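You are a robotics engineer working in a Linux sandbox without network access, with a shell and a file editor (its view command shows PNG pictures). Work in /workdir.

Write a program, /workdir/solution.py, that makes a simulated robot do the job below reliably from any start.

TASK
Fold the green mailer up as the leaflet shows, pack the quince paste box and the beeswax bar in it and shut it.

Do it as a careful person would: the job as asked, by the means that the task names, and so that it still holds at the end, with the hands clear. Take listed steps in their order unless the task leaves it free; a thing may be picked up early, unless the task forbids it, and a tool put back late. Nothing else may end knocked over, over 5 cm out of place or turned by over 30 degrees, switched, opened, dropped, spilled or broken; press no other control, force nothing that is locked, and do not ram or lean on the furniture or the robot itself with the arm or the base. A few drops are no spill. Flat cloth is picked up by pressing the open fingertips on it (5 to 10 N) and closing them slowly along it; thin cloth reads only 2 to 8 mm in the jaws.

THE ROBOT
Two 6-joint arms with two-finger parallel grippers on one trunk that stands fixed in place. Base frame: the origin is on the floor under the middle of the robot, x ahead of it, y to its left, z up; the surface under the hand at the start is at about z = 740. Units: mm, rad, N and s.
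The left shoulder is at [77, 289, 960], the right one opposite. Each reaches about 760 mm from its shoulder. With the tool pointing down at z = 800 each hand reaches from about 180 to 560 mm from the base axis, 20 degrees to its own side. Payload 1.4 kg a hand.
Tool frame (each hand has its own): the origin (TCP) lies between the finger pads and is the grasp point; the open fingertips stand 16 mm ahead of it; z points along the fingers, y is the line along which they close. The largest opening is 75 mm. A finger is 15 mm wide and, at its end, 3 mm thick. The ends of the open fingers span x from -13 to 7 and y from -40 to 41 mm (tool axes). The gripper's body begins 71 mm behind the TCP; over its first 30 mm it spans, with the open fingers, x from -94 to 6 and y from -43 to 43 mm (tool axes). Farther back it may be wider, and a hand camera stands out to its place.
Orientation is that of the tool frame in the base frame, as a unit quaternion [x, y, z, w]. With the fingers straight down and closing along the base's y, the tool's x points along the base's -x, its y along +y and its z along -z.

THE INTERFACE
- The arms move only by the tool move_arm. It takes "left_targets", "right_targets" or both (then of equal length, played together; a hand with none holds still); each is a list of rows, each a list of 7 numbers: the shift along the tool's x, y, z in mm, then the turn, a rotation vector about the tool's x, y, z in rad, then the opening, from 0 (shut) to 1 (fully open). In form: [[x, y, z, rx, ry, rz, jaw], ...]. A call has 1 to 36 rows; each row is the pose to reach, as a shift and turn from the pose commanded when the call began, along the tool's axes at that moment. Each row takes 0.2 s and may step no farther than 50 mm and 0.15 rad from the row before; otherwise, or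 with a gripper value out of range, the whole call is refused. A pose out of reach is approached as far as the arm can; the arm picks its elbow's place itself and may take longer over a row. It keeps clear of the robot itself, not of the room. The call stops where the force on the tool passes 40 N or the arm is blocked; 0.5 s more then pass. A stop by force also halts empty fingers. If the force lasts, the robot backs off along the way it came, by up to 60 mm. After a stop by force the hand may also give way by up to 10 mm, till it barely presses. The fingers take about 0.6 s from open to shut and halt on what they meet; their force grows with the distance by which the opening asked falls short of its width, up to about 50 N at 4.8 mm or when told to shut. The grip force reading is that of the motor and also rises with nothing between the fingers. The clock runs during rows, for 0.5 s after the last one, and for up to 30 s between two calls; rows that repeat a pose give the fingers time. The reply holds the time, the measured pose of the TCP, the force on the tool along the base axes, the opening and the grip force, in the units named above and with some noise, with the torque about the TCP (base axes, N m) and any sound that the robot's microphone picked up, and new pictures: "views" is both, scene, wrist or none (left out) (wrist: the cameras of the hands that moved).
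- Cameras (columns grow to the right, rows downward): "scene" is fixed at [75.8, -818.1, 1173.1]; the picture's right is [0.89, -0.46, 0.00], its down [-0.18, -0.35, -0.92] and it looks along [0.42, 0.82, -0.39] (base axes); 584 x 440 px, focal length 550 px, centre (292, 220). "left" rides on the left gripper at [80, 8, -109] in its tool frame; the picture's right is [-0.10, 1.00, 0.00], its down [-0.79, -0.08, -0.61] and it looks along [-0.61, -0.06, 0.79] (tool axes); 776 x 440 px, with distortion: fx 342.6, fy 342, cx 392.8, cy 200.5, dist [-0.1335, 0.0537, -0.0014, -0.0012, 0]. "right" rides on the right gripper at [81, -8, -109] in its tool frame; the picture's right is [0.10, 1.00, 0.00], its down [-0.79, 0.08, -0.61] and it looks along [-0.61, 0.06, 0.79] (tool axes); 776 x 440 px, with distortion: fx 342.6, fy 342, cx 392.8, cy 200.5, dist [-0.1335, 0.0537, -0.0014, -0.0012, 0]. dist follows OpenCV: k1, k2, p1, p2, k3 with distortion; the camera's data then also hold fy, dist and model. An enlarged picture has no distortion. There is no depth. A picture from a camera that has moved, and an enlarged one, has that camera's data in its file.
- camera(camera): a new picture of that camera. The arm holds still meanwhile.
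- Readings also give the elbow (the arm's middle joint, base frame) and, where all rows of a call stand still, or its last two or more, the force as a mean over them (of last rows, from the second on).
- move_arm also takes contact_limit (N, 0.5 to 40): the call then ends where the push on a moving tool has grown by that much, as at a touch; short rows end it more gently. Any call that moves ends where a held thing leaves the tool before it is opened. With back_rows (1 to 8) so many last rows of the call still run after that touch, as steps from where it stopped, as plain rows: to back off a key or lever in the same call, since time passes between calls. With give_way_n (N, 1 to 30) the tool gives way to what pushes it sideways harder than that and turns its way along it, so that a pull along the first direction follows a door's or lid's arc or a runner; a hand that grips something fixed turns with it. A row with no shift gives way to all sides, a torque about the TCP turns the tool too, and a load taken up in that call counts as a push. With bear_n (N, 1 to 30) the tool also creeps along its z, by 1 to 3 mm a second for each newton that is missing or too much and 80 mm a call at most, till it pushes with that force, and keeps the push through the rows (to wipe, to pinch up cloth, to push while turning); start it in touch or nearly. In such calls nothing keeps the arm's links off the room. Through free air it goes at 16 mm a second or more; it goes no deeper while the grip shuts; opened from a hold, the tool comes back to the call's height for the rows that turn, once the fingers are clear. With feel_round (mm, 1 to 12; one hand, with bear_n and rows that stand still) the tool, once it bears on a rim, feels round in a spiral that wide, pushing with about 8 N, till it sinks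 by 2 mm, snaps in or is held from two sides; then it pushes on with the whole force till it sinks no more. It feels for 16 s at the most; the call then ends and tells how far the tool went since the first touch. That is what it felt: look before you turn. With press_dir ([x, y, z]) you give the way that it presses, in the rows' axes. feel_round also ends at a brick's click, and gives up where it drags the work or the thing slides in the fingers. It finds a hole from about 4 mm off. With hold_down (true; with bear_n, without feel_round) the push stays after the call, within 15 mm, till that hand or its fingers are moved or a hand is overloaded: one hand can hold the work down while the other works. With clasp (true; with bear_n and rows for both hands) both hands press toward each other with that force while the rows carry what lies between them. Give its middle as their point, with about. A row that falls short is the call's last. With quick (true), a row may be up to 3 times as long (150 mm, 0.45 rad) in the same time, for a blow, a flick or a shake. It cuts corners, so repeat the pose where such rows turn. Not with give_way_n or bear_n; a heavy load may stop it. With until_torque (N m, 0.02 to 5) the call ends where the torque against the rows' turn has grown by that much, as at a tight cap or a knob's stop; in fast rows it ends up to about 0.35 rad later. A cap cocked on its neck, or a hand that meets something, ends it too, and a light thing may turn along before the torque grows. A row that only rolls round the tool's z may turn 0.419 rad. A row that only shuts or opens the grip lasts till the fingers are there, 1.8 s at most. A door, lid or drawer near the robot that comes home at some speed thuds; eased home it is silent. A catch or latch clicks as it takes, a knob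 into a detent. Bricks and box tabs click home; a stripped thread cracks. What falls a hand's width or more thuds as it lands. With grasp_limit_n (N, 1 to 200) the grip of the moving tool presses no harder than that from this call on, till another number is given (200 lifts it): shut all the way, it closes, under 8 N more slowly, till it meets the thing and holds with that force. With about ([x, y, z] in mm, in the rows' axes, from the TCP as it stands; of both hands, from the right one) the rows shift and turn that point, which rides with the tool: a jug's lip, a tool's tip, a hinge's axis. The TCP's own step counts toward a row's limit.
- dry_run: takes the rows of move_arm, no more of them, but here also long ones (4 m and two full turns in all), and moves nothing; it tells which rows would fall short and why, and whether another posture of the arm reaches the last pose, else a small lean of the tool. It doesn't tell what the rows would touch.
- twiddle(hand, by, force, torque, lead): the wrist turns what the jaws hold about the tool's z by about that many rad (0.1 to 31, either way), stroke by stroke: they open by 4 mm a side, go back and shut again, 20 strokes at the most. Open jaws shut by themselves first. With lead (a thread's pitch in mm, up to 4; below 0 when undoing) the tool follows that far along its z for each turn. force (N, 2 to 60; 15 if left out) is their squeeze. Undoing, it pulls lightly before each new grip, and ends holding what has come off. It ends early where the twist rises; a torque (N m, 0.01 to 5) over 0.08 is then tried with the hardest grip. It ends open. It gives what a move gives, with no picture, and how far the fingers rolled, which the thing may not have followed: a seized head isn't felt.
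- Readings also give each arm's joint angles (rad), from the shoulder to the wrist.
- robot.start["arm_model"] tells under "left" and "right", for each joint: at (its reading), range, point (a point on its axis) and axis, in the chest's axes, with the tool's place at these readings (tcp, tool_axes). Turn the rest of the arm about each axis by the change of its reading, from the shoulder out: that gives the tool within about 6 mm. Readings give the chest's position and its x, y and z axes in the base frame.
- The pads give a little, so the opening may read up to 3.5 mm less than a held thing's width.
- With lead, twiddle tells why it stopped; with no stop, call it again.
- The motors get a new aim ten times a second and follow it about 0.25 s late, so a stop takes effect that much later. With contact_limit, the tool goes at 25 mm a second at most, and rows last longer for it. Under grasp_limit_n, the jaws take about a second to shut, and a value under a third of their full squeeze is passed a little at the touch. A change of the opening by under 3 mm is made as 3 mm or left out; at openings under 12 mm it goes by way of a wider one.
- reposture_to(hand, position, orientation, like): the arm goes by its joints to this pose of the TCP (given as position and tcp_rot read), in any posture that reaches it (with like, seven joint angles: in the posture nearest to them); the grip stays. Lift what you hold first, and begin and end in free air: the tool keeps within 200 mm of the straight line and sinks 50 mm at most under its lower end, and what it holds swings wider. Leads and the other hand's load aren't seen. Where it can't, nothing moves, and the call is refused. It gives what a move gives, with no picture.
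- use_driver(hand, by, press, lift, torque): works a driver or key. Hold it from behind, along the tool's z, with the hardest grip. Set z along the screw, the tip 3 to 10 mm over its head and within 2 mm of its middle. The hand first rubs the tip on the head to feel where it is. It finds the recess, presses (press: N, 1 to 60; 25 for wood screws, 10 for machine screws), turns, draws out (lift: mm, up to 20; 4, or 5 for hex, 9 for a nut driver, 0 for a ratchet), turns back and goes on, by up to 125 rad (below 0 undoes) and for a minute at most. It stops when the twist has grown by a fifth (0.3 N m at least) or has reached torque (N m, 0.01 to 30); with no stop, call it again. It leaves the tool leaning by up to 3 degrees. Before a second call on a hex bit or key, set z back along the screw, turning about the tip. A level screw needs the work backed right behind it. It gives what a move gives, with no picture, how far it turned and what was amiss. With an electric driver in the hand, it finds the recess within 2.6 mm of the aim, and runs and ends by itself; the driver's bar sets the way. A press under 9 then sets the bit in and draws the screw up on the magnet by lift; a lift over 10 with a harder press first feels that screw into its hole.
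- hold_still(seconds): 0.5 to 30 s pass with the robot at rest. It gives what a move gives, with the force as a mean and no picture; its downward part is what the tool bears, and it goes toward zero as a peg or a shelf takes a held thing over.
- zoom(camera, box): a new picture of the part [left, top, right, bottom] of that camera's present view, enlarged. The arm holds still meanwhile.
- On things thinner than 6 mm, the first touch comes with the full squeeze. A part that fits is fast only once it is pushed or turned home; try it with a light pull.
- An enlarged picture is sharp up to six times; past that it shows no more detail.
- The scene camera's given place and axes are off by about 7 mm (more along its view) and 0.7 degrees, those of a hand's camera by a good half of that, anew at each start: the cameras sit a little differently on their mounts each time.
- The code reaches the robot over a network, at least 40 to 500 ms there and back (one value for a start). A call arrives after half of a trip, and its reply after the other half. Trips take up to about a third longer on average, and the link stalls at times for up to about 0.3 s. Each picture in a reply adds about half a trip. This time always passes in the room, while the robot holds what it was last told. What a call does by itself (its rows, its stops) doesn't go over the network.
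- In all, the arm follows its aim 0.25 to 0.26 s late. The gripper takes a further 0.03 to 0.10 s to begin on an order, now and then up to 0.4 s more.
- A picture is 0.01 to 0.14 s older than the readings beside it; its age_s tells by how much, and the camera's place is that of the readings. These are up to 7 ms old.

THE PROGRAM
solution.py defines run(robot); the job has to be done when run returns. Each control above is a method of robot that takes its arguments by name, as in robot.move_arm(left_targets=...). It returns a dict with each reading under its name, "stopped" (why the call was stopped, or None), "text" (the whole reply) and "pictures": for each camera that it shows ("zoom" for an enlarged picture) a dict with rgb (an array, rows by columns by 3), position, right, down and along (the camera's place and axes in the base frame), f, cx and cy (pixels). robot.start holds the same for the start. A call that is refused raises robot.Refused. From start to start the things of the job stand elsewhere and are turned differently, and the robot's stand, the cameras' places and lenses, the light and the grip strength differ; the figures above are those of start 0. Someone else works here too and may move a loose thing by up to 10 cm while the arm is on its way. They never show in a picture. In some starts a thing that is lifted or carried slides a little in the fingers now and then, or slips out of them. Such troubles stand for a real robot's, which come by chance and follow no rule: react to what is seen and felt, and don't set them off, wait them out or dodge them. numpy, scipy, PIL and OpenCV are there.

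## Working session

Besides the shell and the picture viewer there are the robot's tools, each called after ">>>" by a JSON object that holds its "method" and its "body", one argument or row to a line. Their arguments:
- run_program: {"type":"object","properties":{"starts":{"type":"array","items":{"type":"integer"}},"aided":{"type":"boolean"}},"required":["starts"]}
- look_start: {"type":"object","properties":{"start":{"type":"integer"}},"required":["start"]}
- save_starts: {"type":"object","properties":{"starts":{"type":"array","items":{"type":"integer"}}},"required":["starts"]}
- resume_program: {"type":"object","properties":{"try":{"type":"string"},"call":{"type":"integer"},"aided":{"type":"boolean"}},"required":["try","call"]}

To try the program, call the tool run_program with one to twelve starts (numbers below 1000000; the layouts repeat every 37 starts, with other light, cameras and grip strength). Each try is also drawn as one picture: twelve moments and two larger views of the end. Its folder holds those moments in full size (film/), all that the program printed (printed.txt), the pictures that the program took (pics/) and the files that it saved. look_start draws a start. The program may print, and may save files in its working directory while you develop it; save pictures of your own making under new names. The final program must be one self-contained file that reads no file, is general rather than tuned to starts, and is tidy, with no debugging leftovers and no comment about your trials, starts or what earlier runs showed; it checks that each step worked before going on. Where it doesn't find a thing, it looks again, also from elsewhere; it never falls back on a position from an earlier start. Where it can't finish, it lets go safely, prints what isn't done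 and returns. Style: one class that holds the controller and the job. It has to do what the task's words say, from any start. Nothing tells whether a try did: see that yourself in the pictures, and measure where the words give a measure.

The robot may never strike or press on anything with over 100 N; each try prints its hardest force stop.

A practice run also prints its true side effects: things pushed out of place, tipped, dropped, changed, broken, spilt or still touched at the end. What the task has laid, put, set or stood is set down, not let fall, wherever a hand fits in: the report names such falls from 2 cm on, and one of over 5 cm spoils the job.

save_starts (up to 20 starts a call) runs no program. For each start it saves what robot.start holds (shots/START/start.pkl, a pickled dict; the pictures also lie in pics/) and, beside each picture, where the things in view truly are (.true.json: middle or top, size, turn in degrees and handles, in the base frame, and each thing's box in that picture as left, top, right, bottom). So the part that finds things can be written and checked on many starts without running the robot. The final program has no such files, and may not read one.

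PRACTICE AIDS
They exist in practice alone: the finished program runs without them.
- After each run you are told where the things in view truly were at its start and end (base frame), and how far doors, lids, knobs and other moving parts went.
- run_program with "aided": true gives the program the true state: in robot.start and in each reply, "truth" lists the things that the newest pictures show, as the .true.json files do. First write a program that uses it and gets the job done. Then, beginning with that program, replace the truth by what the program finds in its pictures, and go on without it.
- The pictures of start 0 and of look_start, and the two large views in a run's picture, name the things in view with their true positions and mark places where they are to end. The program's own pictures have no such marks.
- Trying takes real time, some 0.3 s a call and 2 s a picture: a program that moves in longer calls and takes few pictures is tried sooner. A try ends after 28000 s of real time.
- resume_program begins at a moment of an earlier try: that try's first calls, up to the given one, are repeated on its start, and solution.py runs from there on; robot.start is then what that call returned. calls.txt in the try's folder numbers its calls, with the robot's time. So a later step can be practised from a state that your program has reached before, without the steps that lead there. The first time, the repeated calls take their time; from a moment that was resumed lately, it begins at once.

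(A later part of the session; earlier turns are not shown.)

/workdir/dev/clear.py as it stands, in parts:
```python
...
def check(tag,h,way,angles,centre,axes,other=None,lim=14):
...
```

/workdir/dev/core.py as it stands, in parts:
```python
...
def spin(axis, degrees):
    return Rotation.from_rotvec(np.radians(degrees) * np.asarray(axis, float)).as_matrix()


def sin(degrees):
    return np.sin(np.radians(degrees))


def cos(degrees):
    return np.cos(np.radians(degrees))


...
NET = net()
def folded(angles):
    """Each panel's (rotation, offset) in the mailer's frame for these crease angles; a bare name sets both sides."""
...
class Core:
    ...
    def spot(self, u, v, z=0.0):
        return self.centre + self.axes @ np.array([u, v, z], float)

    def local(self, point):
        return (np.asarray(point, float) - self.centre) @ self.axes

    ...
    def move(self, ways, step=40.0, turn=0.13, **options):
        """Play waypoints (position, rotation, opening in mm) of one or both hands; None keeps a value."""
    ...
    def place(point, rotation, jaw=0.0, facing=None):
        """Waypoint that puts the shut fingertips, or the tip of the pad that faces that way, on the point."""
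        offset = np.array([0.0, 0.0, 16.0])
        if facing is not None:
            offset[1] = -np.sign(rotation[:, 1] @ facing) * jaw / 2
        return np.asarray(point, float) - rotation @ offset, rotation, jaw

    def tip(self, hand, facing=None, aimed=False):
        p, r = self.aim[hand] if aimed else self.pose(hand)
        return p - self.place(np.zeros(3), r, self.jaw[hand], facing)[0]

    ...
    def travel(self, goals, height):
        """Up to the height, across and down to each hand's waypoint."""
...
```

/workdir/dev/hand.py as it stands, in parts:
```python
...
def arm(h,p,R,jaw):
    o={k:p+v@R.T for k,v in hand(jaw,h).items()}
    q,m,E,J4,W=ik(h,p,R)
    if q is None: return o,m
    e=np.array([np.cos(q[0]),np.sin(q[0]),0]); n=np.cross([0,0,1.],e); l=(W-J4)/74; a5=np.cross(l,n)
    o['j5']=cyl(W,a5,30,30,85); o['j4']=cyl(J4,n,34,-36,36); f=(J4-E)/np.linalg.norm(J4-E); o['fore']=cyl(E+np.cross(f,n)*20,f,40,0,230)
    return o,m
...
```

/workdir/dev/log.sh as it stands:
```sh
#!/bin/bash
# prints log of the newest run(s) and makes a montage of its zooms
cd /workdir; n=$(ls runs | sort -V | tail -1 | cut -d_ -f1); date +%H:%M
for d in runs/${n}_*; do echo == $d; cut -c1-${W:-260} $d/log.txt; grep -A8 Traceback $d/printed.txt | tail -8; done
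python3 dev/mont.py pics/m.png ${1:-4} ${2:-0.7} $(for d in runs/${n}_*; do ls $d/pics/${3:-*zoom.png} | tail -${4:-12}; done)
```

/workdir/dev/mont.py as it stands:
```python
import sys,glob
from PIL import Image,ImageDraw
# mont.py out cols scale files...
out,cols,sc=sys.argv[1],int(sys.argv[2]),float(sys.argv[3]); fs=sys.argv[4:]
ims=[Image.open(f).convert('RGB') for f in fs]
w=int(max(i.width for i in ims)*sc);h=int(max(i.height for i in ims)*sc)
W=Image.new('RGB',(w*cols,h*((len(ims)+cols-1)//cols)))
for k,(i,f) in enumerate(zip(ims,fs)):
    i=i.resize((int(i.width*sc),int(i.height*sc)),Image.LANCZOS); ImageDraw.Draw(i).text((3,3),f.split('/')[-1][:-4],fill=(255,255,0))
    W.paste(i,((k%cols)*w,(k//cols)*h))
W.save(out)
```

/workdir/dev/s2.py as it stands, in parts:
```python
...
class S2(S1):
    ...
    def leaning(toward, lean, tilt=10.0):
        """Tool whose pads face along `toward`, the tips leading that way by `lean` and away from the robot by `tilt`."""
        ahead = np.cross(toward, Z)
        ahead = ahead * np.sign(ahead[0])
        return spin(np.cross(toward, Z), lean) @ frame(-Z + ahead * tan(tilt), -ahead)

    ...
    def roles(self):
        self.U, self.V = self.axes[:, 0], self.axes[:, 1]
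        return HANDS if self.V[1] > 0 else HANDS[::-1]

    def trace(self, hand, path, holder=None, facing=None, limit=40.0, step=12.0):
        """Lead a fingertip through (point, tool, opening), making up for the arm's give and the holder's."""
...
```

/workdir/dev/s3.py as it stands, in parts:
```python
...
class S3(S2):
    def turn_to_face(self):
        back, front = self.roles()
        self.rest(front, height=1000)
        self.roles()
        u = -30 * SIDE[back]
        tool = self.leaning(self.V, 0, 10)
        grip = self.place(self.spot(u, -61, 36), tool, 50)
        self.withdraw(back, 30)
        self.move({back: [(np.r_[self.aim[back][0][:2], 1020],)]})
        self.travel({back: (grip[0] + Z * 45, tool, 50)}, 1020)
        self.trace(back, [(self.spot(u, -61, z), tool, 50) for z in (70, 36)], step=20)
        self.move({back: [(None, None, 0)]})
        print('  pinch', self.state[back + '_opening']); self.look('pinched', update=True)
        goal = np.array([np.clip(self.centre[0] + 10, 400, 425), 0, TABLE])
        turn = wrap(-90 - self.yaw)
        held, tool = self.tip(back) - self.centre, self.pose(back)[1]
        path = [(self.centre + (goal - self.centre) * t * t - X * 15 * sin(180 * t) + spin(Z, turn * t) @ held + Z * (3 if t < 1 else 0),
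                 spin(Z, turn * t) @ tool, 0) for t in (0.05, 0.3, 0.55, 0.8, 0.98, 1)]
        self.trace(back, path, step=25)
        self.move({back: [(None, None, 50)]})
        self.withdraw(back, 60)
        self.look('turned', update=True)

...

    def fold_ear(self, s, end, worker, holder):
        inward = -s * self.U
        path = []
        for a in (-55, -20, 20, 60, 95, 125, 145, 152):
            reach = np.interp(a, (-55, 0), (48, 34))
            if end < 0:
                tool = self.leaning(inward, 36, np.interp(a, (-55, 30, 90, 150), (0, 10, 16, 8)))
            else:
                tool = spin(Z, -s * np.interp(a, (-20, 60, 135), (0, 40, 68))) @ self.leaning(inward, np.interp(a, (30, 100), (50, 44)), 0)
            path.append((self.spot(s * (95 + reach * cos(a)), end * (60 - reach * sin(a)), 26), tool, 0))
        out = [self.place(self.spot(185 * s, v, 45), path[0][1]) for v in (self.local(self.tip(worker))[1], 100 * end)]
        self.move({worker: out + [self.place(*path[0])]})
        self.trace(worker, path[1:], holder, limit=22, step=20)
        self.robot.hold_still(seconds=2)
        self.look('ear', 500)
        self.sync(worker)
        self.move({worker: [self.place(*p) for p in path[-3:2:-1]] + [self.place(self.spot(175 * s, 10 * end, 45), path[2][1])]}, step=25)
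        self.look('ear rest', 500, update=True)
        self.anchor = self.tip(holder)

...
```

```bash
cd /workdir && bash dev/log.sh 4 0.65 '*zoom.png' 12
```

```text
17:43
== runs/035_start0
  !! 133.9 ['left hand out of reach, approached as far as the arm can: row 6 (row 6: joint 4 at its end (1 is at the shoulder); short by 13.0 mm and 0.052 rad)']
    at [-32, -59, 68] err [-2, 2, -2] lag [2, -2, 2] F [3, -3, 0]
    at [-29, -61, 37] err [1, 0, 1] lag [1, -2, 1] F [-3, 3, 2]
  pinch 2.3
# pinched t None box [429.0, 1.0, 741.0] -8.0 0 {'bw': 81, 'fw': 89, 'lbe': -2, 'lfe': -7, 'rbe': -2, 'rfe': -7}
    at [-32, -57, 37] err [2, -1, -2] lag [-1, -3, 5] F [4, -3, 0]
    at [-63, -42, 41] err [-1, 0, 1] lag [0, -3, 4] F [3, -3, -1]
    at [-77, -24, 40] err [0, -1, 0] lag [0, -2, 4] F [4, -3, -1]
    at [-77, 0, 41] err [-1, 0, 1] lag [1, -2, 3] F [3, -4, -1]
    at [-65, 16, 40] err [2, -1, 0] lag [-1, -1, 3] F [2, -1, -1]
    at [-64, 17, 37] err [1, -1, 1] lag [-2, 0, 2] F [3, -2, 0]
# turned t None box [432.0, -1.0, 742.0] -89.0 0 {'bw': 79, 'fw': 86, 'lbe': -2, 'lfe': -7, 'rbe': -2, 'rfe': -7}
  hold left tip [-42.4 -21.5   1.3] lag [0.4 1.5 6.7] F [-4.8 -5.6 19.7] open 0.0
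# held t None box [432.0, -1.0, 741.0] -89.0 0 {'bw': 79, 'fw': 86, 'lbe': -2, 'lfe': -7, 'rbe': -2, 'rfe': -7}
    at [130, 72, 26] err [-2, -1, 0] lag [4, 1, 2] F [0, 8, -3] holder [-42, -22, 1] [-5, -5, 18]
    at [129, 51, 27] err [2, 3, 1] lag [2, -2, 1] F [0, 4, -3] holder [-42, -22, 1] [-5, -5, 19]
    at [113, 29, 26] err [1, -1, 0] lag [2, -1, 1] F [2, 4, -3] holder [-42, -22, 1] [-4, -4, 19]
    at [92, 22, 25] err [0, -4, -1] lag [2, 4, 2] F [1, 3, -3] holder [-42, -22, 1] [-3, -5, 19]
    at [78, 32, 27] err [2, 0, 1] lag [0, 5, 2] F [1, -1, -2] holder [-42, -22, 1] [-3, -4, 18]
    at [66, 42, 30] err [-2, 1, 4] lag [2, 4, -1] F [2, -3, 0] holder [-42, -22, 1] [-4, -4, 19]
    at [65, 44, 26] err [0, 0, 0] lag [2, 4, -2] F [1, -4, 2] holder [-42, -21, 1] [-4, -4, 19]
# ear t None box [432.0, -1.0, 741.0] -89.0 0 {'bw': 74, 'fw': 86, 'lbe': -2, 'lfe': -7, 'rbe': 150, 'rfe': -7}
# ear rest t None box [432.0, -1.0, 741.0] -89.0 0 {'bw': 74, 'fw': 86, 'lbe': -2, 'lfe': -7, 'rbe': 85, 'rfe': -7}
  !! 176.2 ['stopped in row 9 (right hand): the force on the tool passed its limit at 40 N (the readings are from after the stop); the commanded pose is now the measured one']
    at [129, -75, 27] err [-2, -3, 1] lag [2, 3, -1] F [2, 0, 1] holder [-42, -20, 3] [-2, -1, 4]
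    at [127, -50, 27] err [0, -2, 1] lag [2, 6, -2] F [1, -4, 2] holder [-42, -19, 3] [-1, -1, 3]
    at [114, -25, 24] err [2, 3, -2] lag [1, 3, 0] F [3, -3, 4] holder [-43, -17, 3] [-2, 0, 3]
    at [94, -22, 24] err [3, 1, -2] lag [-2, 3, 2] F [2, 3, -2] holder [-43, -17, 3] [-1, 0, 3]
    at [77, -24, 28] err [3, 4, 2] lag [-6, -1, 1] F [5, -4, 3] holder [-45, -17, 3] [-2, 0, 4]
    at [67, -33, 25] err [3, 2, -1] lag [-9, -4, 2] F [6, -1, 3] holder [-46, -17, 3] [-3, -1, 5]
    at [62, -39, 24] err [1, 0, -2] lag [-11, -4, 4] F [8, 1, 1] holder [-47, -17, 3] [-3, 0, 6]
# ear t None box [446.0, 29.0, 741.0] -71.0 0 {'bw': 73, 'fw': 91, 'lbe': -2, 'lfe': -7, 'rbe': 84, 'rfe': 53}
# ear rest t None box [446.0, 29.0, 741.0] -71.0 0 {'bw': 73, 'fw': 86, 'lbe': -2, 'lfe': -7, 'rbe': 84, 'rfe': 27}
  hold right tip [ 43.  -21.2   6.5] lag [-1.   1.2  1.5] F [ 2.  -5.6 17.8] open 0.0
# held t None box [446.0, 29.0, 741.0] -71.0 0 {'bw': 73, 'fw': 86, 'lbe': -2, 'lfe': -7, 'rbe': 84, 'rfe': 27}
    at [-130, 75, 26] err [2, 2, 0] lag [0, 0, 2] F [1, 4, -2] holder [43, -21, 6] [3, -6, 19]
    at [-129, 53, 26] err [-2, 4, 0] lag [3, -4, 2] F [-1, 5, -2] holder [43, -21, 6] [3, -6, 18]
    at [-112, 27, 25] err [0, -3, -1] lag [3, -1, 3] F [0, 3, -2] holder [43, -21, 6] [1, -4, 18]
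    at [-90, 23, 26] err [2, -3, 0] lag [1, 2, 3] F [-2, -1, -4] holder [43, -21, 6] [1, -5, 18]
    at [-75, 32, 28] err [0, 0, 2] lag [1, 3, 1] F [-1, 1, 1] holder [43, -21, 6] [0, -5, 20]
    at [-68, 41, 27] err [0, 1, 1] lag [1, 2, 0] F [-2, -1, 0] holder [43, -21, 6] [2, -4, 19]
    at [-65, 45, 26] err [0, 1, 0] lag [1, 2, 0] F [-2, -3, 2] holder [43, -21, 6] [2, -5, 18]
# ear t None box [447.0, 29.0, 741.0] -71.0 0 {'bw': 72, 'fw': 86, 'lbe': 144, 'lfe': -7, 'rbe': 84, 'rfe': 27}
# ear rest t None box [447.0, 29.0, 741.0] -71.0 0 {'bw': 72, 'fw': 86, 'lbe': 80, 'lfe': -7, 'rbe': 84, 'rfe': 27}
    at [-131, -75, 26] err [1, -2, 0] lag [-2, 2, 0] F [-1, -2, 2] holder [41, -22, 6] [3, -6, 19]
    at [-130, -51, 25] err [-2, -3, -1] lag [-1, 5, 1] F [-3, -1, 3] holder [41, -22, 6] [2, -5, 18]
    at [-121, -31, 21] err [-8, -1, -5] lag [8, 7, 6] F [-10, -6, 7] holder [44, -18, 6] [1, -4, 19]
    at [-92, -21, 23] err [-2, 1, -3] lag [10, 6, 9] F [-7, -3, 3] holder [44, -17, 6] [2, -3, 19]
    at [-65, -16, 34] err [8, 11, 8] lag [3, -4, 2] F [-3, -2, 1] holder [44, -17, 6] [2, -3, 19]
    at [-62, -33, 28] err [3, 2, 2] lag [0, -7, 0] F [-1, -2, 2] holder [44, -17, 6] [2, -2, 18]
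    at [-62, -39, 27] err [1, 0, 1] lag [-1, -8, 0] F [2, 3, -2] holder [44, -17, 6] [2, -3, 20]
# ear t None box [460.0, 26.0, 741.0] -77.0 0 {'bw': 73, 'fw': 67, 'lbe': 80, 'lfe': 172, 'rbe': 84, 'rfe': 27}
# ear rest t None box [460.0, 26.0, 741.0] -77.0 0 {'bw': 73, 'fw': 70, 'lbe': 80, 'lfe': 98, 'rbe': 84, 'rfe': 27}
```

View /workdir/pics/m.png

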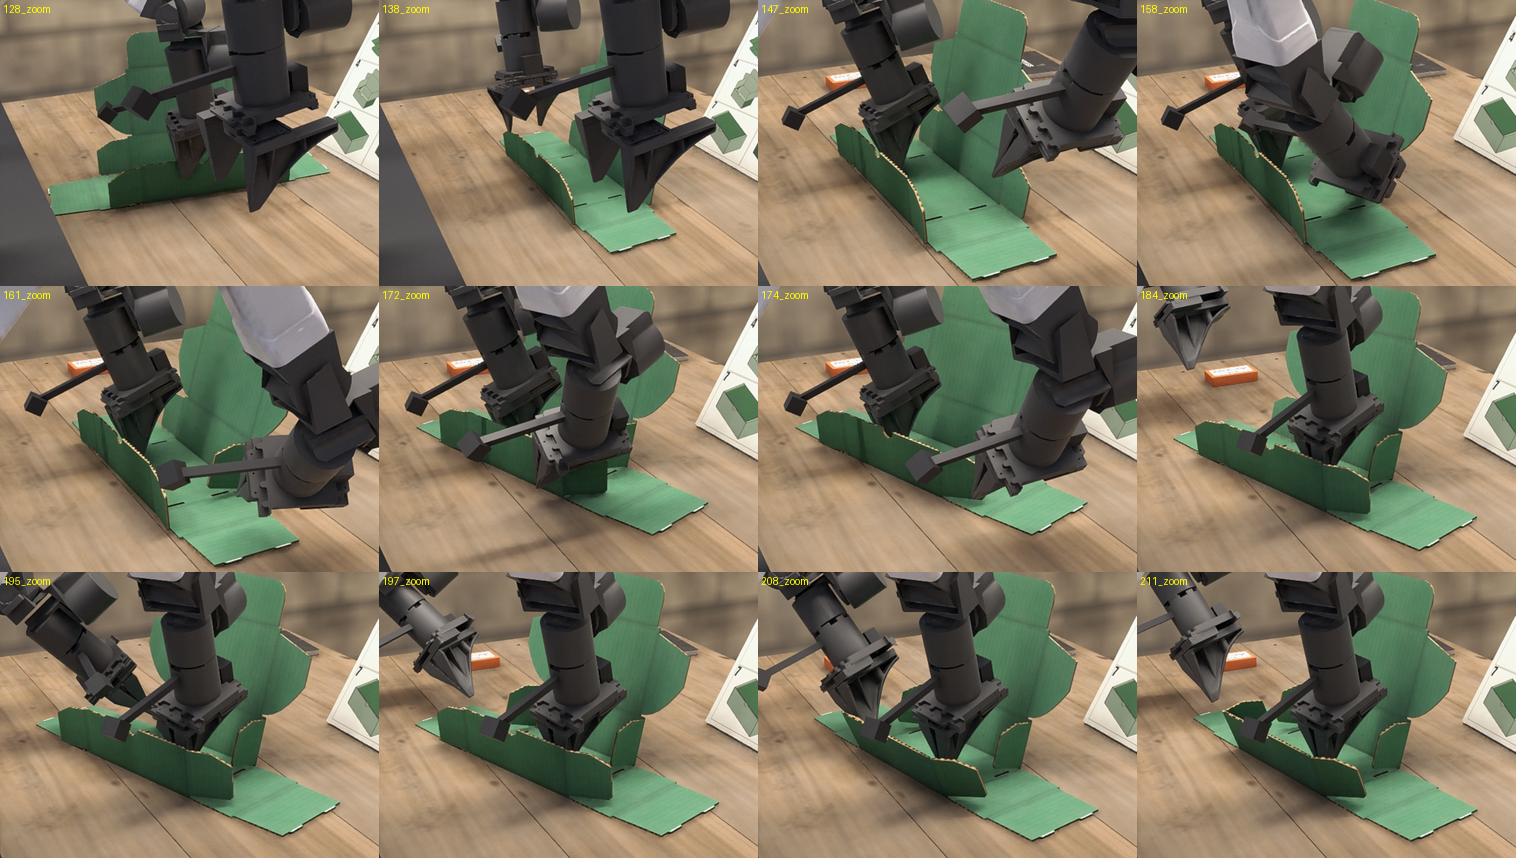

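```bash
cd /workdir
python3 - <<'E'
s=open('dev/s3.py').read()
a=s.index("    def fold_ear(self"); b=s.index("        self.trace(worker, path[1:]")
s=s[:a]+'''    def ear_path(self, s, end):
        inward = -s * self.U
        path = []
        for a in (-55, -20, 20, 60, 95, 125, 145, 152 + 4 * end):
            reach = np.interp(a, (-55, 0), (48, 36))
            if end < 0:
                tool = spin(Z, s * np.interp(a, (-20, 70, 150), (-55, 0, 12))) @ self.leaning(inward, np.interp(a, (0, 90), (25, 33)), np.interp(a, (20, 90, 150), (0, 12, 5)))
            else:
                tool = spin(Z, -s * np.interp(a, (-20, 60, 135), (0, 40, 68))) @ self.leaning(inward, np.interp(a, (30, 100), (50, 44)), 0)
            path.append((self.spot(s * (95 + reach * cos(a)), end * (61 - reach * sin(a)), 22), tool, 0))
        return path

    def fold_ear(self, s, end, worker, holder):
        path = self.ear_path(s, end)
        if end > 0:
            way = [self.place(self.spot(190 * s, v, 45), path[0][1]) for v in (self.local(self.tip(worker))[1], 105)]
        else:
            way = [self.place(self.spot(180 * s, -10, 90), path[3][1]), self.place(path[0][0] + Z * 68, path[0][1])]
        self.move({worker: way + [self.place(*path[0])]})
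'''+s[b:]
s=s.replace('''        self.move({back: [(np.r_[self.aim[back][0][:2], 1020],)]})
        self.travel({back: (grip[0] + Z * 45, tool, 50)}, 1020)
''','''        self.travel({back: (grip[0] + Z * 45, self.leaning(self.V, 0, 25), 50)}, 1020)
''')
open('dev/s3.py','w').write(s)
E
cat > dev/d_ears.py <<'E'
from clear import *
from s3 import S3
c=np.array([425,0,740.]); ax=spin(Z,-90); s=1
j=S3.__new__(S3); j.centre=c; j.axes=ax; j.roles()
base={'front':86,'back':80}
hold=('left',j.place(j.spot(-42,-20,3),j.leaning(j.U,8,19)))
G={}
def cloud1(name,a):
    if name not in G:
        cc=np.array(NET[name][3],'f'); G[name]=np.array([(u,v,1.5) for u in np.arange(96,150,2.) for v in np.arange(cc[:,1].min(),cc[:,1].max(),2) if cv2.pointPolygonTest(cc,(u,v),False)>=0])
    R,t=folded({**base,name:a})[name]; return c+(G[name]@R.T+t)@ax.T
def earangle(name,way):
    A,_=H.arm('right',way[0],way[1],0); P=np.concatenate([A[k] for k in('f1','f2','body')]); T=cKDTree(P)
    for a in range(178,-60,-2):
        g=cloud1(name,a); d,i=T.query(g)
        if d.min()<3.0: return a,np.round((g[d.argmin()]-c)@ax)
    return None,None
for end,name in ((-1,('front ear',1)),(1,('back ear',1))):
    for p in j.ear_path(1,end):
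        way=j.place(*p); e,at=earangle(name,way)
        check(f'{name} -> ear {e} at {at}','right',way,{**base,('back ear',1):90,('front ear',1):-7,name:(e or 0)+12},c,ax,hold,lim=9)
E
cd dev; python3 d_ears.py; grep -n zoom ../runs/035_start0/calls.txt | tail -12
```

```text
('front ear', 1) -> ear -32 at [140. -90.  42.] slack 0.33 low 76 maxx 378 
('front ear', 1) -> ear -4 at [148. -65.  38.] slack 0.59 low 76 maxx 403 
('front ear', 1) -> ear 32 at [138. -34.  38.] slack 0.75 low 74 maxx 462 
('front ear', 1) -> ear 70 at [109. -22.  25.] slack 0.92 low 69 maxx 496 
('front ear', 1) -> ear 106 at [ 87. -33.  22.] slack 0.97 low 64 maxx 503 f1-frontear+ 8
('front ear', 1) -> ear 140 at [ 71. -40.  22.] slack 1.01 low 65 maxx 516 f1-frontear+ 9
('front ear', 1) -> ear 162 at [ 64. -50.  23.] slack 0.99 low 65 maxx 520 f2-backear+ 5@[96, 10, 59]; j5-wing+ 8
('front ear', 1) -> ear 164 at [ 63. -51.  23.] slack 0.99 low 65 maxx 520 f1-frontear+ 9; f2-backear+ 4@[97, 16, 62]; j5-wing+ 7
('back ear', 1) -> ear -28 at [142.  91.  38.] slack 0.51 low 38 maxx 657 
('back ear', 1) -> ear 0 at [148.  66.  42.] slack 0.67 low 38 maxx 631 
('back ear', 1) -> ear 38 at [123.  41.  24.] slack 0.76 low 38 maxx 556 
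('back ear', 1) -> ear 76 at [104.  25.  25.] slack 1.02 low 42 maxx 503 
('back ear', 1) -> ear 108 at [82. 23. 23.] slack 0.74 low 47 maxx 480 
('back ear', 1) -> ear 134 at [65. 31. 24.] slack 0.52 low 48 maxx 471 body-frontear+ 6
('back ear', 1) -> ear 152 at [57. 42. 24.] slack 0.44 low 48 maxx 475 body-frontear+ 8; cam-Obody 24
('back ear', 1) -> ear 162 at [67. 54. 24.] slack 0.44 low 48 maxx 481 cam-Obody 17
104:104 139.3 s zoom
113:113 148.3 s zoom
121:121 159.1 s zoom
131:131 171.2 s zoom
133:133 173.5 s zoom
143:143 185.6 s zoom
145:145 187.6 s zoom
154:154 198.9 s zoom
164:164 210.9 s zoom
166:166 213.2 s zoom
176:176 225.3 s zoom
178:178 227.3 s zoom
```

```bash
cd /workdir; ls; cat solution.py; cat dev/core.py
```

```text
dev
pics
runs
shots
solution.py
start0
import sys
sys.path.insert(0,'/workdir/dev')
from dbg import *
from s3 import *
class J(Dbg,S3): pass
def run(robot):
    j=J(robot); j.true_pose()
    j.turn_to_face()
    if abs(j.yaw+90)<15: j.fold_ears()
import numpy as np
import cv2
from scipy.spatial.transform import Rotation

HANDS = ("left", "right")
SIDE = {"left": 1, "right": -1}
X, Y, Z = np.eye(3)
TABLE = 740.0
CARD = 3.0
OPEN = 75.0


def unit(v):
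    v = np.asarray(v, float)
    return v / np.linalg.norm(v)


def spin(axis, degrees):
    return Rotation.from_rotvec(np.radians(degrees) * np.asarray(axis, float)).as_matrix()


def sin(degrees):
    return np.sin(np.radians(degrees))


def cos(degrees):
    return np.cos(np.radians(degrees))


def tan(degrees):
    return np.tan(np.radians(degrees))


def wrap(degrees):
    return (degrees + 180) % 360 - 180


def frame(z, x):
    z = unit(z)
    x = unit(np.asarray(x, float) - z * (np.asarray(x, float) @ z))
    return np.column_stack([x, np.cross(z, x), z])


HALF = [(0, -124), (95, -124), (125, -119.5), (149.5, -106), (149.5, -60), (164, -60), (164, -56), (232, -53.5), (232, 53.5), (164, 56),
        (164, 60), (149.5, 60), (149.5, 106), (125, 119.5), (87, 125), (109, 134), (128.5, 150.5), (142, 174.5), (142, 212.5),
        (87, 231.5), (87, 238.5), (82.5, 238.5), (82.5, 279), (77, 291.5), (64.5, 297), (0, 297)]
OUTLINE = np.array(HALF + [(-u, v) for u, v in HALF[-2:0:-1]], float)


def both_sides(half):
    return half + [(-u, v) for u, v in half[::-1]]


def net():
    """The mailer's panels: name -> (parent, point on the hinge, way out from the hinge, corners), all as they lie flat."""
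    panels = {"base": (None, None, None, both_sides([(98.2, -59), (98.2, 59)])),
              "front": ("base", (0, -59), -Y, both_sides([(95, -59), (95, -124)])),
              "back": ("base", (0, 59), Y, both_sides([(95, 59), (95, 124)])),
              "lid": ("back", (0, 124), Y, both_sides([(87, 124), (87, 238.5)])),
              "tuck": ("lid", (0, 238.5), Y, both_sides([(82.5, 238.5), (82.5, 279), (77, 291.5), (64.5, 297)]))}
    ear = [(95, 62), (149.5, 62), (149.5, 106), (125, 119.5), (95, 122)]
    for s in (1, -1):
        for name, parent, corners in (
                ("front ear", "front", [(u, -v) for u, v in ear]), ("back ear", "back", ear),
                ("wing", "lid", [(87, 125), (109, 134), (128.5, 150.5), (142, 174.5), (142, 212.5), (87, 231.5)]),
                ("outer", "base", [(98.2, -60), (163.3, -60), (163.3, 60), (98.2, 60)]),
                ("rim", ("outer", s), [(163.3, -56), (170.2, -56), (170.2, 56), (163.3, 56)]),
                ("inner", ("rim", s), [(170.2, -55), (232, -53.5), (232, 53.5), (170.2, 55)])):
            panels[name, s] = (parent, (s * corners[0][0], 0), s * X, [(s * u, v) for u, v in corners])
    return panels


NET = net()


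def folded(angles):
    """Each panel's (rotation, offset) in the mailer's frame for these crease angles; a bare name sets both sides."""
    frames = {"base": (np.eye(3), np.zeros(3))}
    for name, (parent, hinge, way, _) in list(NET.items())[1:]:
        turn = spin(np.cross(way, Z), angles.get(name, angles.get(name[0], 0)))
        hinge = np.array([*hinge, CARD / 2])
        rotation, offset = frames[parent]
        frames[name] = (rotation @ turn, offset + rotation @ (hinge - turn @ hinge))
    return frames


class Core:
    def __init__(self, robot):
        self.robot = robot
        self.state = robot.start
        self.aim = {h: self.pose(h) for h in HANDS}
        self.jaw = {h: min(OPEN, self.state[h + "_opening"]) for h in HANDS}
        self.centre = None
        self.axes = None

    def pose(self, hand):
        return (np.array(self.state[hand + "_position"], float),
                Rotation.from_quat(self.state[hand + "_tcp_rot"]).as_matrix())

    def spot(self, u, v, z=0.0):
        return self.centre + self.axes @ np.array([u, v, z], float)

    def local(self, point):
        return (np.asarray(point, float) - self.centre) @ self.axes

    @property
    def yaw(self):
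        return np.degrees(np.arctan2(self.axes[1, 0], self.axes[0, 0]))

    def move(self, ways, step=40.0, turn=0.13, **options):
        """Play waypoints (position, rotation, opening in mm) of one or both hands; None keeps a value."""
        rows = {h: [] for h in ways}
        now = {h: (*self.aim[h], self.jaw[h]) for h in ways}
        for i in range(max(map(len, ways.values()))):
            goal = {}
            for h, way in ways.items():
                point = (*way[min(i, len(way) - 1)], None, None)
                goal[h] = tuple(now[h][k] if point[k] is None else point[k] for k in range(3))
            twist = {h: Rotation.from_matrix(now[h][1].T @ goal[h][1]).as_rotvec() for h in ways}
            count = int(np.ceil(max(max(np.linalg.norm(goal[h][0] - now[h][0]) / step,
                                        np.linalg.norm(twist[h]) / turn, 1e-3) for h in ways)))
            for h in ways:
                for t in np.arange(1, count + 1) / count:
                    rows[h].append((now[h][0] + (goal[h][0] - now[h][0]) * t,
                                    now[h][1] @ Rotation.from_rotvec(twist[h] * t).as_matrix(), goal[h][2]))
            now = goal
        press = options.pop("press", None)
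        for first in range(0, len(rows[h]), 36):
            for h in ways:
                p0, r0 = self.aim[h]
                part = rows[h][first:first + 36]
                options[h + "_targets"] = [[*map(float, (p - p0) @ r0), *map(float, Rotation.from_matrix(r0.T @ r).as_rotvec()),
                                            float(np.clip(jaw / OPEN, 0, 1))] for p, r, jaw in part]
                self.aim[h], self.jaw[h] = part[-1][:2], part[-1][2]
                if press is not None:
                    options["press_dir"] = [float(a) for a in press @ r0]
            self.state = self.robot.move_arm(views="none", **options)
            self.note()
            if self.state["stopped"] or "out of reach" in self.state["text"]:
                for h in ways:
                    self.aim[h] = self.pose(h)
                return False
        return True

    def note(self):
        pass

    def sync(self, *hands):
        for h in hands:
            self.aim[h] = self.pose(h)

    def shift(self, hand, by, **options):
        return self.move({hand: [(self.aim[hand][0] + by,)]}, **options)

    def stay(self, hands, rows, **options):
        return self.move({h: [(None,)] * rows for h in hands}, **options)

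    @staticmethod
    def place(point, rotation, jaw=0.0, facing=None):
        """Waypoint that puts the shut fingertips, or the tip of the pad that faces that way, on the point."""
        offset = np.array([0.0, 0.0, 16.0])
        if facing is not None:
            offset[1] = -np.sign(rotation[:, 1] @ facing) * jaw / 2
        return np.asarray(point, float) - rotation @ offset, rotation, jaw

    def tip(self, hand, facing=None, aimed=False):
        p, r = self.aim[hand] if aimed else self.pose(hand)
        return p - self.place(np.zeros(3), r, self.jaw[hand], facing)[0]

    @staticmethod
    def slack(hand, position, rotation):
        """How far (rad) the arm stays from its limits at this pose; below 0 where it cannot get there."""
        z = rotation[:, 2]
        wrist = position - 166.7 * z - 43.8 * rotation[:, 0] - (60, 300 * SIDE[hand], 960)
        out = unit(wrist * (1, 1, 0))
        pitch = np.arctan2(z @ out, z[2]) % (2 * np.pi)
        link = out * np.sin(pitch) + Z * np.cos(pitch)
        axis = out * np.cos(pitch) - Z * np.sin(pitch)
        yaw = np.arctan2(np.cross(link, z) @ axis, link @ z)
        roll = np.arctan2(np.cross(axis, rotation[:, 0]) @ z, axis @ rotation[:, 0])
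        r, h = (wrist - 74 * link) @ out - 20, (wrist - 74 * link)[2]
        bend = (r * r + h * h - 264 ** 2 - 252.2 ** 2) / (2 * 264 * 252.2)
        if bend > 1:
            return 1 - bend
        bend = np.arccos(max(bend, -1))
        shoulder = np.arctan2(r, h) - np.arctan2(252.2 * np.sin(bend), 264 + 252.2 * np.cos(bend))
        camera, body = position + rotation @ (87, 0, -119), position + rotation @ (-40, 0, -82)
        trunk = min(max(camera[0] - 195, camera[2] - 885), max(body[0] - 235, body[2] - 900)) / 100
        return min(bend - 0.2, 1.536 - abs(pitch - shoulder - bend - 0.24), 1.536 - abs(yaw), 2.059 - abs(roll), trunk)

    def travel(self, goals, height):
        """Up to the height, across and down to each hand's waypoint."""
        ways = {}
        for h, (p, r, jaw) in goals.items():
            here = self.aim[h][0]
            ways[h] = [(np.r_[here[:2], max(here[2], height)],), (np.r_[p[:2], max(p[2], height)], r, jaw), (p,)]
        done = self.move(ways, step=48, turn=0.145)
        self.sync(*goals)
        return done

    def rest(self, *hands, height=880.0):
        self.travel({h: (np.array([340, 330 * SIDE[h], 900.0]), frame(-Z + X * tan(10), -X), OPEN) for h in hands}, height)

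    def unload(self, *hands, rise=50.0):
        """Take the sideways strain out of pressing hands, then lift them."""
        self.move({h: [(np.r_[self.pose(h)[0][:2], self.aim[h][0][2]],), (self.pose(h)[0] + Z * rise,)] for h in hands})
        self.sync(*hands)
```

```bash
cd /workdir; cat dev/s1.py dev/s2.py
```

```text
from core import *
GOODS = {"quince paste box": (85.0, 48.0, 19.0), "beeswax bar": (78.0, 42.0, 18.0)}
class S1(Core):
    def grasp_for(self, hand, point, yaw, tilts=(0, 10, 20, 30, 40, -10)):
        best = (-9, None)
        for along in (spin(Z, yaw)[:, 0], -spin(Z, yaw)[:, 0]):
            for tilt in tilts:
                for lean in (0, 7, -7):
                    r = spin(along, lean) @ frame(-Z + along * tan(tilt), -along)
                    p = self.place(np.r_[point[:2], TABLE + 4 + 7 * sin(abs(tilt)) + 24 * sin(abs(lean))], r)[0]
                    score = min(self.slack(hand, p, r), self.slack(hand, p + Z * 45, r), 0.3) - abs(lean) / 50 - abs(tilt - 15) / 500
                    if score > best[0]:
                        best = (score, p, r, along)
        return best

    def park(self, name, spot):
        point, yaw = self.find_good(name)
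        hand = "left" if point[1] > 0 else "right"
        score, p, r, along = self.grasp_for(hand, point, yaw)
        print('park', name, hand, score, p, r[:, 2], along)
        self.travel({hand: (p + Z * 45, r, OPEN)}, 850)
        self.move({hand: [(p,)]}, step=20)
        self.move({hand: [(None, None, 0)]}, grasp_limit_n=20)
        print('  grip', self.state[hand + '_opening'], self.tip(hand))
        turn = -np.degrees(np.arctan2(along[1], along[0]))
        q = np.r_[spot, 0] + spin(Z, turn) @ (p - np.r_[point[:2], 0])
        self.move({hand: [(p + Z * 18,), (q + Z * 18, spin(Z, turn) @ r), (q + Z * 6,)]}, step=30)
        self.stay([hand], 4, bear_n=3, press=-Z)
        self.move({hand: [(None, None, OPEN)]}, grasp_limit_n=200)
        self.sync(hand)
        self.shift(hand, Z * 50)

    def drag(self, centre, yaw):
        c0, yaw0 = self.spot(0, 55), self.yaw
        turn = wrap(yaw - yaw0)
        goal = centre + spin(Z, yaw) @ (0, 55, 0)
        reach = lambda c, a: ((OUTLINE - (0, 55)) @ spin(Z, a)[0, :2]).max() + c[0]
        limit = max(reach(c0, yaw0), reach(goal, yaw)) + 5
        part = min(1.25, 55 / max(abs(turn), 1))
        n = int(max(abs(turn) * part / 5, np.linalg.norm(goal - c0) * part / 15, 2))
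        way = []
        for t in np.linspace(0, part, n + 1):
            c, a = c0 + (goal - c0) * t, yaw0 + turn * t
            way.append((c - X * max(0, reach(c, a) - limit - 60 * max(0, t - 1)), spin(Z, a)))
        grid = np.array([(u, v, CARD) for u in range(-210, 211, 15) for v in range(-100, 281, 15)
                         if not (70 < abs(u) < 112 and abs(v) < 60) and not (abs(u) > 80 and 45 < abs(v) < 77)], float)
        track = np.array([c + (grid - (0, 55, 0)) @ r.T for c, r in way])
        slid = grid + 0.3 * (track[-1] - track[0]) @ spin(Z, yaw0 + turn * part / 2)
        inside = lambda points: np.array([cv2.pointPolygonTest(OUTLINE.astype("f"), (p[0], p[1]), True) for p in points])
        keep = (inside(grid) > 20) & (inside(slid) > 12)
        track = track[:, keep]
        near = np.clip(c0[0] - 50, 325, 365)
        cost = {}
        for h in HANDS:
            span = np.hypot(track[..., 0] - 60, track[..., 1] - 300 * SIDE[h]).max(0)
            cost[h] = np.maximum(0, span - 500) + 2 * np.maximum(0, near - track[..., 0].min(0))
        gap = (track[:, :, None, 1] - track[:, None, :, 1]).min(0)
        total = cost["left"][:, None] + cost["right"][None] + np.maximum(0, 170 - gap) - 0.1 * np.minimum(gap, 260)
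        pick = dict(zip(HANDS, np.unravel_index(total.argmin(), total.shape)))
        print('pick', {h: grid[keep][pick[h]] for h in HANDS}, total.min(), gap[pick['left'], pick['right']])
        tool = frame(-Z + X * tan(10), -X)
        path = {h: track[:, pick[h]] + Z * 4 for h in HANDS}
        self.travel({h: self.place(path[h][0] + Z * 30, tool) for h in HANDS}, 810)
        self.move({h: [self.place(path[h][0], tool)] for h in HANDS})
        down = dict(bear_n=8, press=-Z)
        self.stay(HANDS, 5, **down)
        lag = {h: unit(path[h][-1] - path[h][-2]) * (32, 20, 0) for h in HANDS}
        self.move({h: [self.place(p, tool) for p in [*path[h][1:], path[h][-1] + lag[h]]] for h in HANDS}, **down)
        for h in HANDS: self.show('dragged', h)
        self.unload(*HANDS)

    def lay_out(self):
        self.locate()
        yaw = 0 if abs(self.yaw) < 90 else 180
        centre = np.array([np.clip(self.spot(0, 60)[0], 365, 420), 0, TABLE])
        for name, side in zip(GOODS, (1, -1)):
            self.park(name, (centre[0] + 70, 460 * side))
        for attempt in range(6):
            self.locate()
            if abs(wrap(self.yaw - yaw)) < 7 and np.linalg.norm(self.centre - centre) < 18:
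                break
            self.drag(centre, yaw)
from s1 import *
class S2(S1):
    @staticmethod
    def leaning(toward, lean, tilt=10.0):
        """Tool whose pads face along `toward`, the tips leading that way by `lean` and away from the robot by `tilt`."""
        ahead = np.cross(toward, Z)
        ahead = ahead * np.sign(ahead[0])
        return spin(np.cross(toward, Z), lean) @ frame(-Z + ahead * tan(tilt), -ahead)

    def land(self, hand, point, tool, jaw=0.0, facing=None, force=4.0, height=800.0, **options):
        self.travel({hand: self.place(point + Z * 30, tool, jaw, facing)}, height)
        self.move({hand: [self.place(point + Z * 5, tool, jaw, facing)]})
        self.stay([hand], 5, bear_n=force, press=-Z, **options)

    def lean_on(self, hand, force):
        """Press the fingertips down in stages and leave them pressing."""
        way = unit(self.aim[hand][1][:, 2] - Z)
        for attempt in range(3):
            if all(self.stay([hand], 3, bear_n=f, press=way, hold_down=True) for f in (0.5 * force, 0.85 * force, force)):
                self.show('hold', hand)
                return

    def hold(self, hand, point, tool, force, height=830.0):
        self.land(hand, point, tool, height=height)
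        self.lean_on(hand, force)

    def withdraw(self, hand, by=60.0):
        self.sync(hand)
        self.shift(hand, -self.aim[hand][1][:, 2] * by, step=20)

    def pry(self, hand, edge, toward, preload, path, height=800.0):
        """Push a fingertip against the edge of a flat flap and lift the flap by friction along (ahead, up) points."""
        self.land(hand, edge - toward * 11, self.leaning(toward, 10, 0), 60, toward, height=height)
        start = self.tip(hand, toward, aimed=True)
        way = [self.place(start + toward * (11 + preload) * t, self.leaning(toward, 10 + preload / 3.6 * t, 0), 60, toward)
               for t in np.linspace(0.1, 1, 10) ** 1.5]
        self.move({hand: way}, step=7, bear_n=3, press=-Z)
        self.show('nipped', hand, toward)
        start = self.aim[hand][0]
        self.move({hand: [(start + toward * ahead + Z * (up + 5),) for ahead, up in path]}, step=5)
        self.show('up', hand, toward); self.look('pried')
        here = self.pose(hand)[0]
        self.move({hand: [(here - toward * (25 + path[-1][0]),)]}, step=20)
        self.sync(hand)

    def roles(self):
        self.U, self.V = self.axes[:, 0], self.axes[:, 1]
        return HANDS if self.V[1] > 0 else HANDS[::-1]

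    def trace(self, hand, path, holder=None, facing=None, limit=40.0, step=12.0):
        """Lead a fingertip through (point, tool, opening), making up for the arm's give and the holder's."""
        for point, tool, jaw in path:
            lag = 1.1 * (self.tip(hand, facing, aimed=True) - self.tip(hand, facing))
            lag *= min(1, limit / max(np.linalg.norm(lag), 1))
            drift = (self.tip(holder) - self.anchor) * (1, 1, 0) if holder else 0
            self.move({hand: [self.place(point + drift + lag, tool, jaw, facing)]}, step=step)
            self.traced(hand, point + drift, facing, holder)

    def fold_front(self):
        back, front = self.roles()
        V = self.V
        u = -28 * np.sign(self.U[0])
        self.hold(back, self.spot(u, 27, CARD), self.leaning(-V, 20, 12), 28)
        self.pry(front, self.spot(u, -124), V, 66, [(0, 0), (0, 24), (3, 30)])
        self.look('front rest', update=True)
        self.anchor = self.tip(back)
        self.roles(); V = self.V
        self.land(front, self.spot(u, -137), self.leaning(V, 32, 0), 38, V, height=770)
        floor = self.local(self.tip(front, V))[2]
        self.shift(front, V * 42, step=3, bear_n=2, press=-Z)
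        self.show('under', front, V)
        self.shift(front, Z * 10)
        path = []
        for a in (14, 30, 48, 68, 90, 110, 126, 138, 146, 146):
            r = np.interp(a, (14, 42, 72), (60, 56, 48))
            path.append((self.spot(u, -59 - r * cos(a) - 2 * sin(a), floor + r * sin(a) - 4 * min(0, cos(a))),
                         self.leaning(V, np.interp(a, (14, 42, 90, 146), (36, 45, 30, 40)), a / 20), 38))
        path[-1] = (*path[-1][:2], 0)
        self.trace(front, path, back, V); self.look('front')
        self.withdraw(back)
        self.look('front held', update=True)

    def fold_back(self):
        back, front = self.roles()
        V = self.V
        u = self.local(self.tip(front))[0]
        self.pry(back, self.spot(u, 297), -V, 42, [(0, 0), (0, 45), (12, 90), (42, 133)], height=830)
        self.look('back rest', 800, update=True)
        self.anchor = self.tip(front)
        self.roles(); V = self.V
        tool = self.leaning(-V, 48, 5)
        self.move({back: [self.place(self.spot(u, v, z), tool) for v, z in ((335, 90), (325, 12))]})
        self.sync(back)
        path = [(self.spot(u, v, z), tool, 0) for v, z in ((318, 9), (275, 9), (262, 60), (215, 118), (172, 128), (152, 70), (140, 25), (134, 6), (114, 5))]
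        for a in (20, 40, 62, 85, 105, 122, 135, 146, 146):
            path.append((self.spot(u, 59 + 52 * cos(a) + 4.5 * sin(a), 1.5 + 52 * sin(a) - 3 * cos(a)), self.leaning(-V, np.interp(a, (60, 146), (48, 38)), 5), 0))
        for part in (path[:5], path[5:8], path[8:10], path[10:13], path[13:]):
            self.trace(back, part, front, step=20)
            self.look('back', 700)
        self.robot.hold_still(seconds=8)
        self.sync(back)
        self.move({back: [self.place(*p) for p in path[-3:10:-1]] + [self.place(self.spot(u, 130, 45), tool)]}, step=15)
        self.look('back rest', 700)
        self.withdraw(front, 110)
        self.look('both', 700)
```

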